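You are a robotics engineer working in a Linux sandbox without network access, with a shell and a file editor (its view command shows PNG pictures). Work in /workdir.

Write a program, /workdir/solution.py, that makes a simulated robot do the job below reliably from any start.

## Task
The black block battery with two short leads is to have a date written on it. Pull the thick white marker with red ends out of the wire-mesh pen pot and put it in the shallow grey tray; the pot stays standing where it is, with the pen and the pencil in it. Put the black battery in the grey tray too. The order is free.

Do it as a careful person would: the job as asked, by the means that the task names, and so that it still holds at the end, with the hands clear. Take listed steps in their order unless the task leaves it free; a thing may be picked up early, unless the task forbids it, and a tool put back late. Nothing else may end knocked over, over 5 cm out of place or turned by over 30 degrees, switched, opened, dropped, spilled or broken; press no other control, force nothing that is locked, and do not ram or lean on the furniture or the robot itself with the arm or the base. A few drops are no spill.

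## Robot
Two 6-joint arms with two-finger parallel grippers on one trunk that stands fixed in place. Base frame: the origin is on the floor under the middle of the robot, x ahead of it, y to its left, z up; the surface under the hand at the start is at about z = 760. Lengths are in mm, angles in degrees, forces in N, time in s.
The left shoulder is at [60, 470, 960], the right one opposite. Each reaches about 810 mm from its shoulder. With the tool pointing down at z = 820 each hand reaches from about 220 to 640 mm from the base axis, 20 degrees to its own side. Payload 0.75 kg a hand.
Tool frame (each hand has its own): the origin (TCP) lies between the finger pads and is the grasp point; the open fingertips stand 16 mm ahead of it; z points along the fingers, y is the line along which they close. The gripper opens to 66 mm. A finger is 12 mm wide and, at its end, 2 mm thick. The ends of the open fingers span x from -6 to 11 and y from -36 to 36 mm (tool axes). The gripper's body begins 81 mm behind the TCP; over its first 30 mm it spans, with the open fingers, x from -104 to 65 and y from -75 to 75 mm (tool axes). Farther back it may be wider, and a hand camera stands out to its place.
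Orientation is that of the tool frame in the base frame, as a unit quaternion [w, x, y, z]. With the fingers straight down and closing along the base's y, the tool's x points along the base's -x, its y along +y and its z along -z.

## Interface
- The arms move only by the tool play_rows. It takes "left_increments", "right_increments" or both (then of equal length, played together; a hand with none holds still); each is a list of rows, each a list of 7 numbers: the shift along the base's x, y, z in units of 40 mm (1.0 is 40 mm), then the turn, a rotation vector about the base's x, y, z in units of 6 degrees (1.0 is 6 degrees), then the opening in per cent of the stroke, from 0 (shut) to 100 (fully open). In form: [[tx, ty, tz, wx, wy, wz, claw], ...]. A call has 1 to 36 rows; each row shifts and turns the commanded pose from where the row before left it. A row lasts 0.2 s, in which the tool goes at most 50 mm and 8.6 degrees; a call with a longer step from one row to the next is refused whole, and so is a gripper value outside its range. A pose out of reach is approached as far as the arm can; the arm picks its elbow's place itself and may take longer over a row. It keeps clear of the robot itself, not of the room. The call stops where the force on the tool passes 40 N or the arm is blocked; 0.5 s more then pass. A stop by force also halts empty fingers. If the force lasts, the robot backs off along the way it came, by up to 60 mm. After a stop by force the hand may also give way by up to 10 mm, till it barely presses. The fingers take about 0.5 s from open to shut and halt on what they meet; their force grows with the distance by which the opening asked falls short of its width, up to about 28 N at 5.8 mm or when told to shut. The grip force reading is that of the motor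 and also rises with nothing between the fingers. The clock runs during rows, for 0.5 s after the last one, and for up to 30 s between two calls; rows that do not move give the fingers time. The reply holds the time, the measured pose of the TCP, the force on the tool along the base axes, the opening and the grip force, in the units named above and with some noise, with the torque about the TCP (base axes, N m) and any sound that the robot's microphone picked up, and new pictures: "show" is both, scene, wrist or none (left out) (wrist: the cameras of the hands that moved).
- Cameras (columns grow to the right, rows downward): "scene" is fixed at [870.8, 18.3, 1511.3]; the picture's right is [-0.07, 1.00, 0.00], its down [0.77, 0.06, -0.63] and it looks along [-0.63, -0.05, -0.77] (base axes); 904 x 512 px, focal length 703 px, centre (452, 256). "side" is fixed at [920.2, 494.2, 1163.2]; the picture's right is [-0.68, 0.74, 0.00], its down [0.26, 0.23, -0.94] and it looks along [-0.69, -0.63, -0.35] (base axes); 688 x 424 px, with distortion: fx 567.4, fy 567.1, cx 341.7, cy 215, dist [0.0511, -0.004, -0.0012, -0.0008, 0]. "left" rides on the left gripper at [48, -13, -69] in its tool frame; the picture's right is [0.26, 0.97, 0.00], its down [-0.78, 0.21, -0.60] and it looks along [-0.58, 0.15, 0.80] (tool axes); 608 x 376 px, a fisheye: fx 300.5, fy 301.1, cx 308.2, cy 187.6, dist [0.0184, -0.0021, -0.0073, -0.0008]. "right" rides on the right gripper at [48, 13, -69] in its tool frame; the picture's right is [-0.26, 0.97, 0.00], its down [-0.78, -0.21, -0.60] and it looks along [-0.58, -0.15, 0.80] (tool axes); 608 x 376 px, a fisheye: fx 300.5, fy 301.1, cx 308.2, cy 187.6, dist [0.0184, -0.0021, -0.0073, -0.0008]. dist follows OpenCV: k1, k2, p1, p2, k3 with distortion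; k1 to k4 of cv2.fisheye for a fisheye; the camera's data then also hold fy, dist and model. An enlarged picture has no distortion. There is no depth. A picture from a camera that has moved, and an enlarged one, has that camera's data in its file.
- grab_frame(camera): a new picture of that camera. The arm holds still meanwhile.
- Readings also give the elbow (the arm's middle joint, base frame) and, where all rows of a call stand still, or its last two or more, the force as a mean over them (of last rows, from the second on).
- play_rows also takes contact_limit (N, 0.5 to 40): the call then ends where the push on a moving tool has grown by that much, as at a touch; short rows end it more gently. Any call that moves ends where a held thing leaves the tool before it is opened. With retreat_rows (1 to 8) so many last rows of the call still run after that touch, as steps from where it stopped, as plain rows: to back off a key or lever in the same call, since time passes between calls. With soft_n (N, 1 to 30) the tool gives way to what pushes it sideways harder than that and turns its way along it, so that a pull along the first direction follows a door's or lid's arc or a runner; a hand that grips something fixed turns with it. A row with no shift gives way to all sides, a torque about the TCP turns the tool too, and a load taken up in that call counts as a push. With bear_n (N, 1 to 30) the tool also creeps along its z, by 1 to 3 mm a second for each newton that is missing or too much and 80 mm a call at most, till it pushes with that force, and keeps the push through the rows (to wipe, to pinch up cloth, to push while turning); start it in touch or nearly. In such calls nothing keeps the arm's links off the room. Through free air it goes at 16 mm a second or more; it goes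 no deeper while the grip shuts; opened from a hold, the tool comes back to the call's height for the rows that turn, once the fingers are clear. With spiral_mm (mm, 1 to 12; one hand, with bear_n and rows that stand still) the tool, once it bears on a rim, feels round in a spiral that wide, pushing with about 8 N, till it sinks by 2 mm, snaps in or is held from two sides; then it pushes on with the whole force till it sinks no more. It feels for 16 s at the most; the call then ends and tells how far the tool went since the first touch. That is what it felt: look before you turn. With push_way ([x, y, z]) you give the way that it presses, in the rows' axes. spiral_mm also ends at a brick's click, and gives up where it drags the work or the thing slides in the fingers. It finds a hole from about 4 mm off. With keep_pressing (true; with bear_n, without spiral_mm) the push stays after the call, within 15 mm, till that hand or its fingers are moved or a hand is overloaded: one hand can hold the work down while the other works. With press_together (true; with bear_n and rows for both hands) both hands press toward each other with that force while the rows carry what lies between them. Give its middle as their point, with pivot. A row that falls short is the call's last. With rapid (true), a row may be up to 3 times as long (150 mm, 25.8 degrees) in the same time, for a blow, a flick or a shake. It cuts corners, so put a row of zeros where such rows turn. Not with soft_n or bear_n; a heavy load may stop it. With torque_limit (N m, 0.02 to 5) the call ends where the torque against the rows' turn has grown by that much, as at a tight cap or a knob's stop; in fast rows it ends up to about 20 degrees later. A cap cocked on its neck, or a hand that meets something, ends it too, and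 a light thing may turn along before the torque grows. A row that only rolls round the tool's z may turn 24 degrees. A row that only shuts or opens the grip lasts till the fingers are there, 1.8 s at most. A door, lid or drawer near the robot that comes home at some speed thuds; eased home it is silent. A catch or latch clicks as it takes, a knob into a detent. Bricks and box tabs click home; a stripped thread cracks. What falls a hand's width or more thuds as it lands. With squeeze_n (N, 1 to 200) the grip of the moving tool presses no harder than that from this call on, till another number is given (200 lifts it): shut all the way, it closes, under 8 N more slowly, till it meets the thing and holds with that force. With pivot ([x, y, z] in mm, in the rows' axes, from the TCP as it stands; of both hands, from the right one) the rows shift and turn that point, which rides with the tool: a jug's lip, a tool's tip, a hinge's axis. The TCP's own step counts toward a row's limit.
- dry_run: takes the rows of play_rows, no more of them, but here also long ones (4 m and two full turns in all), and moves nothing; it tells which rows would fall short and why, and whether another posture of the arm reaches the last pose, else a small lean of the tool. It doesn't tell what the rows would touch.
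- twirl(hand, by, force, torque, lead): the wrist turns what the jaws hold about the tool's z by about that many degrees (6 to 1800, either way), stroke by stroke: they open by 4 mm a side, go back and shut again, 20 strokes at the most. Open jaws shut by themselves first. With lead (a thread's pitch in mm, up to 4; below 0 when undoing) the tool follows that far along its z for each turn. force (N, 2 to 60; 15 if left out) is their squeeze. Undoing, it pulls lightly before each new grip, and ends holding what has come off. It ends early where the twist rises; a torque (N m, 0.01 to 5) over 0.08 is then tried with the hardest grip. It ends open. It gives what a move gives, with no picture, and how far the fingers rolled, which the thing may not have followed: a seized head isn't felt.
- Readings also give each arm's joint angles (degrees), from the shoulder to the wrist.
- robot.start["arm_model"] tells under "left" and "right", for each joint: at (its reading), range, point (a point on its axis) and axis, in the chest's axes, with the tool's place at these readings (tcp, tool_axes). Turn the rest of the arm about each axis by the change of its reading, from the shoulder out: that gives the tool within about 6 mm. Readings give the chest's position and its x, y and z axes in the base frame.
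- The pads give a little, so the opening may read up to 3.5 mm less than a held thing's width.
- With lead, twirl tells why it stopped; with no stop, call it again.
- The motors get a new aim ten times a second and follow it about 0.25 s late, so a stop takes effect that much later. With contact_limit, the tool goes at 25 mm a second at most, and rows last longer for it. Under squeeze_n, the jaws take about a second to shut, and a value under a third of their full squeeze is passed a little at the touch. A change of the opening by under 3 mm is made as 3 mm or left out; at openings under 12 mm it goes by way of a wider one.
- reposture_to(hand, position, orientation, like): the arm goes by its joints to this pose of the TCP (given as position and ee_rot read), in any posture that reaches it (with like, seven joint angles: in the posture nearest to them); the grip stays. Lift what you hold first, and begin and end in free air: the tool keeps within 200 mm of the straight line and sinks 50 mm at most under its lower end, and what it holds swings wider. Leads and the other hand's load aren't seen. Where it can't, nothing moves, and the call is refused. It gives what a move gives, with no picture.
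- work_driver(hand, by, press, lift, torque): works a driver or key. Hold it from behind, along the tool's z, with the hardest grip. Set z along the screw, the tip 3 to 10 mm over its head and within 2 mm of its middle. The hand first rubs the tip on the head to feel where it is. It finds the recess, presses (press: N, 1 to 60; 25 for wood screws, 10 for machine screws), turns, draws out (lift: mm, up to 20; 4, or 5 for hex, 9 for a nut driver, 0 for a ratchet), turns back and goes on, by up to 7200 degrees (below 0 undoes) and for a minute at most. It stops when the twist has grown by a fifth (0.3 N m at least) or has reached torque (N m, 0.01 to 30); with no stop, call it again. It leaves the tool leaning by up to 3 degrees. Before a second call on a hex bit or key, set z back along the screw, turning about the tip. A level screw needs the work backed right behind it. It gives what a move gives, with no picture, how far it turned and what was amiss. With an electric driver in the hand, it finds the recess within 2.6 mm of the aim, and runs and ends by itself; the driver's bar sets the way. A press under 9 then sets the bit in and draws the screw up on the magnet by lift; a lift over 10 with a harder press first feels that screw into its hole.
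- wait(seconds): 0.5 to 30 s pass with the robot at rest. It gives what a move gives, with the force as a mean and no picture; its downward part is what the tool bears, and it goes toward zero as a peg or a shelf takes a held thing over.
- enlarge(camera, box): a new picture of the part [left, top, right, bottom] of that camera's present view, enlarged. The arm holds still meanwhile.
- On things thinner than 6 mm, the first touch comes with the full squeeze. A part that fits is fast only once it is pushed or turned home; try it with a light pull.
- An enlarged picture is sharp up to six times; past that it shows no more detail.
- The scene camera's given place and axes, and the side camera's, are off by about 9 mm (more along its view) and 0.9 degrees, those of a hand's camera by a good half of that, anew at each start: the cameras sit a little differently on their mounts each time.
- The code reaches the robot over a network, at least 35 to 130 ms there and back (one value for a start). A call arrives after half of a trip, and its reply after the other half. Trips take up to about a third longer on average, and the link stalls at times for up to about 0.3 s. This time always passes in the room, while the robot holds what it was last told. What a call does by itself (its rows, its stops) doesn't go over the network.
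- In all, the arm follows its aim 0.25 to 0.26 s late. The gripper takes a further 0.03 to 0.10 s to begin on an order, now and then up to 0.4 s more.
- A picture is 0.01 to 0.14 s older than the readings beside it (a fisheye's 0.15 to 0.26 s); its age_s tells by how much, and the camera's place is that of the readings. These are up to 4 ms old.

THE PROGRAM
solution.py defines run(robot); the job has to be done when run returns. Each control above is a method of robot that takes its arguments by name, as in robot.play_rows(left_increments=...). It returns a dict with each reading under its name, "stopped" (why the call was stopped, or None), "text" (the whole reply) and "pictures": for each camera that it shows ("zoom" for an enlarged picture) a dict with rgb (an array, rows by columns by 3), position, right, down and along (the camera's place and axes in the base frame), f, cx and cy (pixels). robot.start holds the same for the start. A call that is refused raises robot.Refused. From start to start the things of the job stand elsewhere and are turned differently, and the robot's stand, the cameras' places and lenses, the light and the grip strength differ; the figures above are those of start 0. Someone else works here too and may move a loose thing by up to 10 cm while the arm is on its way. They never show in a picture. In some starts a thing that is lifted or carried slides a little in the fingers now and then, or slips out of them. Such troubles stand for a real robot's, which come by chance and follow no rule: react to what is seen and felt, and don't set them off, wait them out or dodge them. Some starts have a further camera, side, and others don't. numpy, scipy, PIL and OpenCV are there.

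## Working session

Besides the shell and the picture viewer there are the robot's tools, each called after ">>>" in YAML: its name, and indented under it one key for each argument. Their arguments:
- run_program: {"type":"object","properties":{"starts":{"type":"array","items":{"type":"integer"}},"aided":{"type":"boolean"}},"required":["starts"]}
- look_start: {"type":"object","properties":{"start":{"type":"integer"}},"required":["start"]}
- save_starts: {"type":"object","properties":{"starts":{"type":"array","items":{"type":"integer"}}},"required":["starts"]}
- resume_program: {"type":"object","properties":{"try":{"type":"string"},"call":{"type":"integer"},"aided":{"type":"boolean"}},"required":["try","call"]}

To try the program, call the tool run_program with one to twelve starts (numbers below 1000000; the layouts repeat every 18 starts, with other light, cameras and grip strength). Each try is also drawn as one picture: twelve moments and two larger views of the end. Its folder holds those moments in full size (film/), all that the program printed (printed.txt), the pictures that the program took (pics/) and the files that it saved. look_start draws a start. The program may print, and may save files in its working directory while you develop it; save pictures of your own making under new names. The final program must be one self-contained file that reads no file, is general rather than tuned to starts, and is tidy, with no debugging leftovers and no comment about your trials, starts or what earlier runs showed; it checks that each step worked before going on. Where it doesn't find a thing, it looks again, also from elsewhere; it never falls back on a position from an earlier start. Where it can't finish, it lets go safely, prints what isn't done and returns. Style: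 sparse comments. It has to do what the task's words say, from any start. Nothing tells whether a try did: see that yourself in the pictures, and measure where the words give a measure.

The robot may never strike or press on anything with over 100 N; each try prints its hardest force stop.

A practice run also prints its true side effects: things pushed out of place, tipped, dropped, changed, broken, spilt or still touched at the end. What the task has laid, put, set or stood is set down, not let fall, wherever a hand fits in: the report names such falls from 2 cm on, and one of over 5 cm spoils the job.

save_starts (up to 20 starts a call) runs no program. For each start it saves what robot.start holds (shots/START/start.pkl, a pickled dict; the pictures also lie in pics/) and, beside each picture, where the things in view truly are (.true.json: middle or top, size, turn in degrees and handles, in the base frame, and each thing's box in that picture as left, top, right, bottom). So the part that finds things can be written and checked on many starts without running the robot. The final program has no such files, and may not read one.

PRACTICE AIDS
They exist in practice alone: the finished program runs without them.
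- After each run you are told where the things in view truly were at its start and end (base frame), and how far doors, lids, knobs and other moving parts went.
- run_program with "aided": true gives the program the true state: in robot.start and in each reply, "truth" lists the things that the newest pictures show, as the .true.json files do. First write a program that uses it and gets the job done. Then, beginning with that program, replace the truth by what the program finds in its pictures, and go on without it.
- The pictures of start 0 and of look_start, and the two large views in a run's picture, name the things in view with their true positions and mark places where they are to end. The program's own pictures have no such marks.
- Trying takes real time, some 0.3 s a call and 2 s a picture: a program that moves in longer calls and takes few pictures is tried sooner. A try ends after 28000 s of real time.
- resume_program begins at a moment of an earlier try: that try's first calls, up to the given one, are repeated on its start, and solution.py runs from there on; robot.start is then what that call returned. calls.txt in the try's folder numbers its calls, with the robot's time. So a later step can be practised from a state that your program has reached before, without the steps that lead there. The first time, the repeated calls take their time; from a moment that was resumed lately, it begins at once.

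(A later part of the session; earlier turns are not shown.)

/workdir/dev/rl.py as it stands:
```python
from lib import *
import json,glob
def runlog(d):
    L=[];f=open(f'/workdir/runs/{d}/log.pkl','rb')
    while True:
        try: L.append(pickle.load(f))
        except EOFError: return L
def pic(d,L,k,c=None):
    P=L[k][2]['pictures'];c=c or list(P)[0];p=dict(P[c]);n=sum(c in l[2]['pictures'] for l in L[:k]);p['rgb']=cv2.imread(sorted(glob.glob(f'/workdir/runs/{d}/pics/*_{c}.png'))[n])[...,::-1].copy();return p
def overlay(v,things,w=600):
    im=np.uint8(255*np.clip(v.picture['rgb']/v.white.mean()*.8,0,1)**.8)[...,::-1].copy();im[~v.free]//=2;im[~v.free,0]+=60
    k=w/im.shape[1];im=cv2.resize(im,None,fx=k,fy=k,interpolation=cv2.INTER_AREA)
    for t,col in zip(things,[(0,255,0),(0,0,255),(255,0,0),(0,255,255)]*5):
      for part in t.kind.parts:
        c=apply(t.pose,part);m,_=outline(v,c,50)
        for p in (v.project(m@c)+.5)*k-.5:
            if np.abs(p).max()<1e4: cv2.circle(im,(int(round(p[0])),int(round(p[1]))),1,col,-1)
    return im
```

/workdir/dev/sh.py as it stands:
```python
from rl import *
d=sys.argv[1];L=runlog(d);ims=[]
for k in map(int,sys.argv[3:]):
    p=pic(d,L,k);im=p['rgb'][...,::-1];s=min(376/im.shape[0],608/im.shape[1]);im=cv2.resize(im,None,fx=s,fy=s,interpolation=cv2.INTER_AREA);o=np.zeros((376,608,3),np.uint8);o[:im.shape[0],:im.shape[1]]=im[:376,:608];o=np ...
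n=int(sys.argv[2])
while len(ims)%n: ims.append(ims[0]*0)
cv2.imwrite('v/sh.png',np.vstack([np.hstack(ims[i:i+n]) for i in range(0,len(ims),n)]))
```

```bash
cd /workdir && sed -n 90,200p runs/014_start12/trace.txt | cut -c1-200; grep -n "el8[0-9]\|el9\|el-8" runs/01[34]*/trace.txt | grep "battery([^)]*el-\?[89][0-9]" | cut -c1-250 | head -20
```

```text
   [48] t89.8 left at [379.3 155.6 800.5] err [ 0.4 -0.8 -2.6] [-0.2 -0.1  0. ] F [-0.8, 0.9, 9.9] w 20.9 sl 32.0 
[48] above 0.1
      TRUE torch battery [402. 161. 774.] yaw -2.0 tilt 0
   [49] t91.0 left at [376.8 157.7 800. ] err [-2.5  2.1 -8.5] [ 0.6  0.6 -0.2] F [7.7, -7.0, 0.4] w 34.9 sl 32.0 
   [50] t93.0 left at [380.3 159.3 874.7] err [ -2.9   1.4 -15.1] [ 1.2  1.5 -0.1] F [-0.7, 1.2, -9.6] w 34.9 sl 33.0 
[50] travel left [380. 159. 875.] [ 301.  535. 1030.] 414.0 ([[341.0, 347.0, 952.0]], -360)
   [51] t97.4 left at [344.7 356.1 973.2] err [  43.2 -178.7  -56.9] [ -0.8   6.3 -90.1] F [12.4, -5.9, -0.5] w 34.9 sl 94.0 
   [52] t101.6 left at [ 305.6  530.6 1043.8] err [ 4.1 -4.2 13.7] [ 0.9  4.6 -0.6] F [1.3, -1.1, -8.5] w 34.9 sl 70.0 
[55] seen scene tray(428,205,772 yaw88 el-0 s0.64) pot(488,10,809 yaw2 el0 s0.73) marker(491,25,834 yaw147 el90 s0.80) battery(408,159,770 yaw-2 el-0 s0.87)
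[55] plan left cost 26 40 tray [492.  32. 879.] z [-0.16 -0.89 -0.44] y [-0.98  0.17 -0.  ]
[55] travel left [ 306.  531. 1044.] [508. 122. 941.] 467.0 ([[407.0, 327.0, 992.0]], 0)
   [56] t110.1 left at [506.2 125.9 941.8] err [-1.7  3.4  1.2] [ 2.8  0.8 -0.1] F [-18.0, 7.1, 1.5] w 65.9 sl 84.0 
[57] seek marker(479,19,861 yaw146 el90 s1.00) marker(606,61,875 yaw147 el90 s0.13) marker(581,68,856 yaw146 el90 s0.00) marker(488,65,815 yaw146 el90 s0.30)
[57] plan left cost 31 42 tray [481.  25. 876.] z [-0.31 -0.84 -0.44] y [-0.94  0.34 -0.  ]
   [58] t114.9 left at [505.   87.1 907.8] err [ 1.3 -1.2 -1.5] [-0.   0.3  0.9] F [-22.5, 10.3, 0.8] w 47.9 sl 52.0 
   [59] t116.1 left at [491.2  59.9 895.3] err [-1.7  1.2  1.3] [ 0.3 -0.  -0.7] F [-21.0, 12.2, 2.6] w 47.9 sl 49.0 
[60] track marker(478,21,830 yaw144 el90 s1.00) [-0.3  2.4 -1.4] [-0.  0.  0.]
[60] miss [-3.2 -1.2 39.7]
   [61] t118.8 left at [481.5  27.7 876.1] err [ 1.1  0.4 -0.3] [ 0.1 -0.2 -0.3] F [-20.3, 12.8, 4.1] w 47.9 sl 44.0 
[62] track marker(479,21,830 yaw145 el90 s1.00) [ 0.7 -0.5 -1.7] [-0.  0.  0.]
[62] miss [-0.9  0.3  1.5]
      TRUE marker pen [475.  15. 832.] yaw -19.0 tilt 92
   [63] t121.0 left at [481.9  27.1 877.9] err [ 0.2 -0.5  0. ] [-0.   0.4  0.3] F [-18.9, 11.7, 3.4] w 15.1 sl 44.0 
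[63] width 15.1
      TRUE marker pen [473.  13. 836.] yaw 3.0 tilt 91
   [64] t122.4 left at [480.9  24.3 881.9] err [ -0.2   1.1 -21. ] [0.9 1.7 0.5] F [-3.9, 1.9, -5.3] w 15.1 sl 42.0 
      TRUE marker pen [474.  10. 856.] yaw -16.0 tilt 92
   [65] t123.8 left at [480.4  21.8 901.7] err [-0.7 -1.4 -5.2] [0.1 0.3 0. ] F [-2.1, 0.4, -8.9] w 15.1 sl 41.0 
      TRUE marker pen [474.  10. 880.] yaw -17.0 tilt 92
   [66] t125.2 left at [480.6  21.5 926.3] err [-0.5 -1.7 -0.4] [ 0.2  0.2 -0.2] F [-3.3, 0.8, -8.6] w 15.1 sl 39.0 
      TRUE marker pen [477.  11. 905.] yaw -20.0 tilt 92
   [67] t126.6 left at [482.6  22.7 950.8] err [ 1.5 -0.5 -0.5] [-0.2 -0.4 -0.3] F [-2.3, 0.6, -8.7] w 15.1 sl 35.0 
      TRUE marker pen [478.  11. 931.] yaw -17.0 tilt 92
   [68] t128.0 left at [483.5  23.  976.4] err [ 2.5 -0.2  0.6] [ 0.  -0.1  0.3] F [-1.8, 1.4, -8.2] w 15.1 sl 32.0 
      TRUE marker pen [479.  10. 957.] yaw -20.0 tilt 92
   [69] t129.4 left at [ 483.7   22.4 1002.3] err [ 2.7 -0.8  0.9] [ 0.  -0.   0.3] F [-3.3, 1.5, -9.0] w 15.1 sl 26.0 
[69] travel left [ 484.   22. 1002.] [434. 245. 836.] 1302.0 ([[619.0, 294.0, 919.0]], 0)
      TRUE marker pen [430. 198. 848.] yaw -89.0 tilt 131
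   [70] t136.4 left at [429.2 247.1 855.9] err [-5.   2.4 20.1] [ 1.8  2.4 -3.2] F [16.7, -5.5, -3.4] w 15.1 sl 74.0 
      TRUE marker pen [438. 194. 839.] yaw -86.0 tilt 128
   [71] t137.8 left at [434.2 244.2 844.5] err [-0.  -0.5  8.7] [-0.  -1.2 -0.3] F [9.0, -2.8, 2.5] w 15.1 sl 59.0 
[72] tray tray(405,200,771 yaw91 el-1 s0.38) [-11.1  -0.2  -1.1] [-0.8  0.4  2.4]
[73] tray scene tray(428,205,773 yaw88 el-0 s0.67)
[73] goal [434. 245. 786.] [440. 199. 775.] z [ 0.05 -0.37 -0.93] 46.0
      TRUE marker pen [438. 193. 828.] yaw -85.0 tilt 129
   [74] t140.0 left at [433.5 243.2 833.1] err [-0.7 -1.5  5.3] [-0.4 -0.5  0. ] F [-1.4, 0.2, 5.6] w 15.1 sl 57.0 
      TRUE marker pen [440. 195. 807.] yaw -85.0 tilt 129
   [75] t141.4 left at [435.6 245.1 812.6] err [1.4 0.4 0.8] [-0.  -0.3  0.1] F [3.5, -1.6, 6.4] w 15.1 sl 52.0 
      TRUE marker pen [440. 195. 781.] yaw -85.0 tilt 129
   [76] t145.0 left at [436.1 244.7 786.6] err [  0.5  -0.4 -26. ] [-0.1 -0.1  0.1] F [2.7, -0.9, 6.3] w 15.1 sl 46.0 
      TRUE marker pen [441. 194. 774.] yaw -85.0 tilt 128
   [77] t148.6 left at [436.9 244.1 774.8] err [  0.8  -0.6 -11.8] [-0.3 -0.3  0.2] F [0.4, -0.7, 7.6] w 15.5 sl 42.0 
   [78] t152.2 left at [437.  244.1 774.8] err [0.1 0.  0. ] [-0.   0.   0.1] F [0.8, -0.3, 9.0] w 15.5 sl 42.0 
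[78] above -11.0
      TRUE marker pen [436. 196. 773.] yaw -84.0 tilt 144
      TRUE torch battery [395. 161. 774.] yaw -1.0 tilt 0
      TRUE parts tray [403. 195. 772.] yaw -91.0 tilt 0
   [79] t153.4 left at [435.4 246.2 775.1] err [-1.6  2.1 -7.7] [0.5 0.7 0.4] F [-0.6, -0.7, 0.2] w 31.3 sl 43.0 
      TRUE marker pen [434. 198. 773.] yaw -84.0 tilt 144
      TRUE torch battery [393. 162. 774.] yaw -1.0 tilt 0
      TRUE parts tray [401. 197. 772.] yaw -91.0 tilt 0
   [80] t155.4 left at [425.2 263.9 850.5] err [ -7.7   0.8 -13. ] [ 0.9  1.9 -0.8] F [-2.8, -0.2, -10.1] w 31.7 sl 68.0 
[80] travel left [425. 264. 850.] [ 301.  535. 1030.] 348.0 ([[363.0, 399.0, 940.0]], 0)
   [81] t160.1 left at [ 309.2  531.9 1039.4] err [ 7.7 -2.9  9.3] [ 2.   0.8 -0.9] F [1.1, 0.8, -9.2] w 31.7 sl 78.0 
[85] seen scene tray(418,205,772 yaw90 el0 s0.88) pot(488,10,809 yaw1 el0 s0.70) marker(450,207,774 yaw94 el3 s0.98) battery(399,161,770 yaw-1 el-0 s0.87)
[85] !! Both lie in the tray.
runs/013_start1/trace.txt:35:[28] seek battery(742,-251,774 yaw34 el-0 s0.51) battery(464,-190,769 yaw110 el0 s0.87) battery(742,-251,774 yaw34 el0 s0.51) battery(720,-149,769 yaw-1 el-0 s0.16) battery(769,-125,768 yaw22 el-0 s0.00) battery(447,80,77
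runs/013_start1/trace.txt:74:[51] seek battery(519,157,770 yaw78 el-0 s0.27) battery(679,105,779 yaw78 el90 s0.37) battery(656,46,768 yaw10 el0 s0.32) battery(761,-700,770 yaw167 el-0 s0.02) battery(301,-1,772 yaw89 el-0 s0.00) battery(358,-3,771 yaw
runs/013_start1/trace.txt:79:[55] track battery(359,-6,774 yaw-148 el87 s0.52) [ 0.9 -3.1 -6.6] [ 1.4 -2.2 -0.1]
runs/013_start1/trace.txt:85:[60] track battery(360,-9,777 yaw141 el88 s0.49) [ 0.8 -3.1 -3.6] [-1.3 -1.7 -1.1]
runs/013_start1/trace.txt:91:[65] track battery(360,-11,779 yaw90 el87 s0.47) [ 0.1 -1.9 -1.8] [-3.4 -0.  -1.1]
runs/013_start1/trace.txt:97:[70] track battery(360,-11,782 yaw85 el86 s0.45) [-0.5  0.2  0.7] [-4.   0.3 -0.5]
runs/013_start1/trace.txt:108:[78] seek battery(543,145,769 yaw77 el-0 s0.28) battery(803,-806,769 yaw75 el0 s0.08) battery(299,0,772 yaw88 el-0 s0.00) battery(354,13,786 yaw37 el90 s0.34) battery(359,-8,785 yaw97 el90 s0.56) battery(524,15,770 yaw52
runs/013_start1/trace.txt:112:[81] track battery(359,-6,782 yaw-115 el87 s0.50) [0.1 2.  0.7] [ 2.3 -1.1 -0.6]
runs/013_start1/trace.txt:116:[84] track battery(360,-10,777 yaw136 el87 s0.42) [ 1.1 -4.  -3.9] [-2.1 -2.2 -1.5]
runs/013_start1/trace.txt:130:[95] seek battery(667,34,773 yaw79 el0 s0.53) battery(543,12,769 yaw147 el0 s0.03) battery(357,-3,782 yaw103 el-0 s0.82) battery(295,33,780 yaw-106 el90 s0.02) battery(667,35,774 yaw79 el0 s0.53) battery(609,19,769 yaw37
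runs/013_start3/trace.txt:57:[36] seek battery(355,-64,769 yaw123 el0 s0.95) battery(478,103,769 yaw63 el-0 s0.27) battery(644,107,778 yaw98 el90 s0.28) battery(789,-309,779 yaw-125 el90 s0.00) battery(842,-474,769 yaw0 el0 s0.31) battery(249,-73,771
runs/013_start7/trace.txt:59:[33] seek battery(214,-256,774 yaw110 el-0 s0.45) battery(834,-318,766 yaw12 el0 s0.23) battery(214,-256,774 yaw110 el-0 s0.45) battery(257,-130,769 yaw92 el-0 s0.39) battery(331,-17,771 yaw162 el0 s0.89) battery(343,167,
runs/013_start7/trace.txt:95:[56] seen scene tray(435,205,772 yaw-4 el0 s0.80) pot(475,49,809 yaw3 el0 s0.94) marker(477,65,831 yaw14 el90 s0.83) battery(613,317,781 yaw-34 el90 s0.26)
runs/013_start7/trace.txt:148:[91] seen scene tray(434,211,772 yaw-4 el0 s0.80) pot(474,50,809 yaw-1 el-0 s0.91) marker(439,225,773 yaw-10 el-3 s0.66) battery(613,318,781 yaw-25 el90 s0.23)
runs/013_start8/trace.txt:17:[12] seek battery(462,-368,773 yaw149 el-0 s0.44) battery(255,-73,767 yaw95 el0 s0.13) battery(395,-124,769 yaw49 el0 s0.66) battery(637,96,779 yaw-53 el90 s0.15) battery(779,644,773 yaw164 el0 s0.00) battery(462,-368,773
runs/014_start12/trace.txt:56:[30] seek battery(165,-190,773 yaw93 el-0 s0.48) battery(472,163,769 yaw69 el0 s0.06) battery(684,-77,770 yaw166 el-0 s0.00) battery(165,-190,773 yaw93 el-0 s0.48) battery(254,-112,774 yaw93 el-0 s0.00) battery(339,-24,7
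runs/014_start12/trace.txt:60:[33] track battery(343,-26,774 yaw-67 el86 s0.64) [ 3.7 -2.9 -7.4] [3.5 1.5 0.2]
runs/014_start12/trace.txt:64:[36] track battery(349,-30,775 yaw175 el87 s0.60) [ 6.3 -3.2 -5.5] [-0.2 -2.5 -1.5]
runs/014_start12/trace.txt:67:[38] track battery(347,-29,783 yaw-89 el87 s0.58) [-2.4  1.   2.3] [3.1 0.  1. ]
runs/014_start13/trace.txt:29:[24] seek battery(431,-183,774 yaw72 el-0 s0.92) battery(149,13,773 yaw94 el-0 s0.42) battery(574,-24,771 yaw13 el0 s0.01) battery(600,102,775 yaw58 el0 s0.13) battery(596,341,774 yaw60 el-0 s0.23) battery(708,832,774 ya
```

```bash
cd /workdir && sed -n 60,140p runs/013_start1/trace.txt | cut -c1-170 | grep -v "^   \["; cd dev; python sh.py 014_start12 2 30 33 36 38
```

```text
      TRUE torch battery [349.   7. 771.] yaw 107.0 tilt 3
[43] above 1.5
      TRUE torch battery [347.   7. 770.] yaw 104.0 tilt 0
[45] travel right [360.  -6. 846.] [ 301. -405. 1030.] 471.0 ([[251.0, -206.0, 938.0]], 0)
[49] seen scene tray(455,212,772 yaw82 el-0 s0.95) pot(526,-4,809 yaw-0 el0 s0.88) marker(528,12,833 yaw-161 el90 s0.70) battery(366,-4,770 yaw103 el-0 s0.83)
[49] plan left cost 2 11 tray [366.  -5. 780.] z [ 0.03 -0.14 -0.99] y [0.97 0.23 0.  ]
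[49] travel left [  61.  720. 1032.] [359.  24. 887.] 771.0 ([[210.0, 372.0, 960.0]], 0)
[51] seek battery(519,157,770 yaw78 el-0 s0.27) battery(679,105,779 yaw78 el90 s0.37) battery(656,46,768 yaw10 el0 s0.32) battery(761,-700,770 yaw167 el-0 s0.02) battery(
[51] plan left cost 2 3 tray [359.  -4. 791.] z [ 0.03 -0.14 -0.99] y [0.98 0.22 0.  ]
[55] track battery(359,-6,774 yaw-148 el87 s0.52) [ 0.9 -3.1 -6.6] [ 1.4 -2.2 -0.1]
[55] miss [-1.1  2.7 47.1]
[60] track battery(360,-9,777 yaw141 el88 s0.49) [ 0.8 -3.1 -3.6] [-1.3 -1.7 -1.1]
[60] miss [-7.1  1.2 34.2]
[65] track battery(360,-11,779 yaw90 el87 s0.47) [ 0.1 -1.9 -1.8] [-3.4 -0.  -1.1]
[65] miss [-6.  -0.6 19.7]
[70] track battery(360,-11,782 yaw85 el86 s0.45) [-0.5  0.2  0.7] [-4.   0.3 -0.5]
[70] miss [-3.6 -0.9 11.9]
[70] !! Trying again: the fingers did not get round the battery
[72] travel left [355.  -1. 885.] [  60.  720. 1030.] 793.0 ([[208.0, 360.0, 957.0]], 0)
[76] seen scene tray(455,212,772 yaw82 el-0 s0.97) pot(526,-4,809 yaw-0 el0 s0.86) marker(528,12,833 yaw-161 el90 s0.67) battery(366,-4,770 yaw103 el-0 s0.86)
[76] plan left cost 2 11 tray [366.  -5. 780.] z [ 0.03 -0.14 -0.99] y [0.97 0.23 0.  ]
[76] travel left [  66.  711. 1057.] [359.  24. 887.] 766.0 ([[213.0, 368.0, 972.0]], 0)
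[78] seek battery(543,145,769 yaw77 el-0 s0.28) battery(803,-806,769 yaw75 el0 s0.08) battery(299,0,772 yaw88 el-0 s0.00) battery(354,13,786 yaw37 el90 s0.34) battery(359
[78] plan left cost 2 3 tray [360.  -9. 791.] z [ 0.03 -0.14 -0.99] y [0.97 0.23 0.  ]
[81] track battery(359,-6,782 yaw-115 el87 s0.50) [0.1 2.  0.7] [ 2.3 -1.1 -0.6]
[81] miss [ 0.3 -0.2 36.2]
[84] track battery(360,-10,777 yaw136 el87 s0.42) [ 1.1 -4.  -3.9] [-2.1 -2.2 -1.5]
[84] miss [ 0.2 -0.   7.6]
[86] !! Trying again: the left arm was stopped on its way
[88] travel left [357.  -4. 880.] [  60.  720. 1030.] 797.0 ([[209.0, 358.0, 955.0]], 0)
[92] seen scene tray(455,212,772 yaw82 el-0 s0.94) pot(526,-4,809 yaw-1 el0 s0.88) marker(528,12,833 yaw-162 el90 s0.64) battery(366,-4,770 yaw103 el-0 s0.81)
[92] plan left cost 7 12 tray [364.   2. 780.] z [ 0.09 -0.4  -0.91] y [-0.97 -0.23  0.  ]
[92] travel left [  66.  710. 1056.] [357.  32. 886.] 758.0 ([[212.0, 371.0, 971.0]], 0)
[95] seek battery(667,34,773 yaw79 el0 s0.53) battery(543,12,769 yaw147 el0 s0.03) battery(357,-3,782 yaw103 el-0 s0.82) battery(295,33,780 yaw-106 el90 s0.02) battery(66
[95] plan left cost 7 11 tray [355.   3. 780.] z [ 0.09 -0.4  -0.91] y [-0.98 -0.22  0.  ]
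[99] track battery(356,-1,779 yaw102 el-0 s0.93) [-0.5  2.   9.4] [ 0.3 -2.3 -0.2]
[99] miss [ 1.1 -1.4 28.9]
[101] track battery(356,-1,769 yaw102 el-0 s0.95) [-0.5 -0.6 -0.7] [-0.3 -0.8  0. ]
[101] miss [0.5 2.7 3.6]
```

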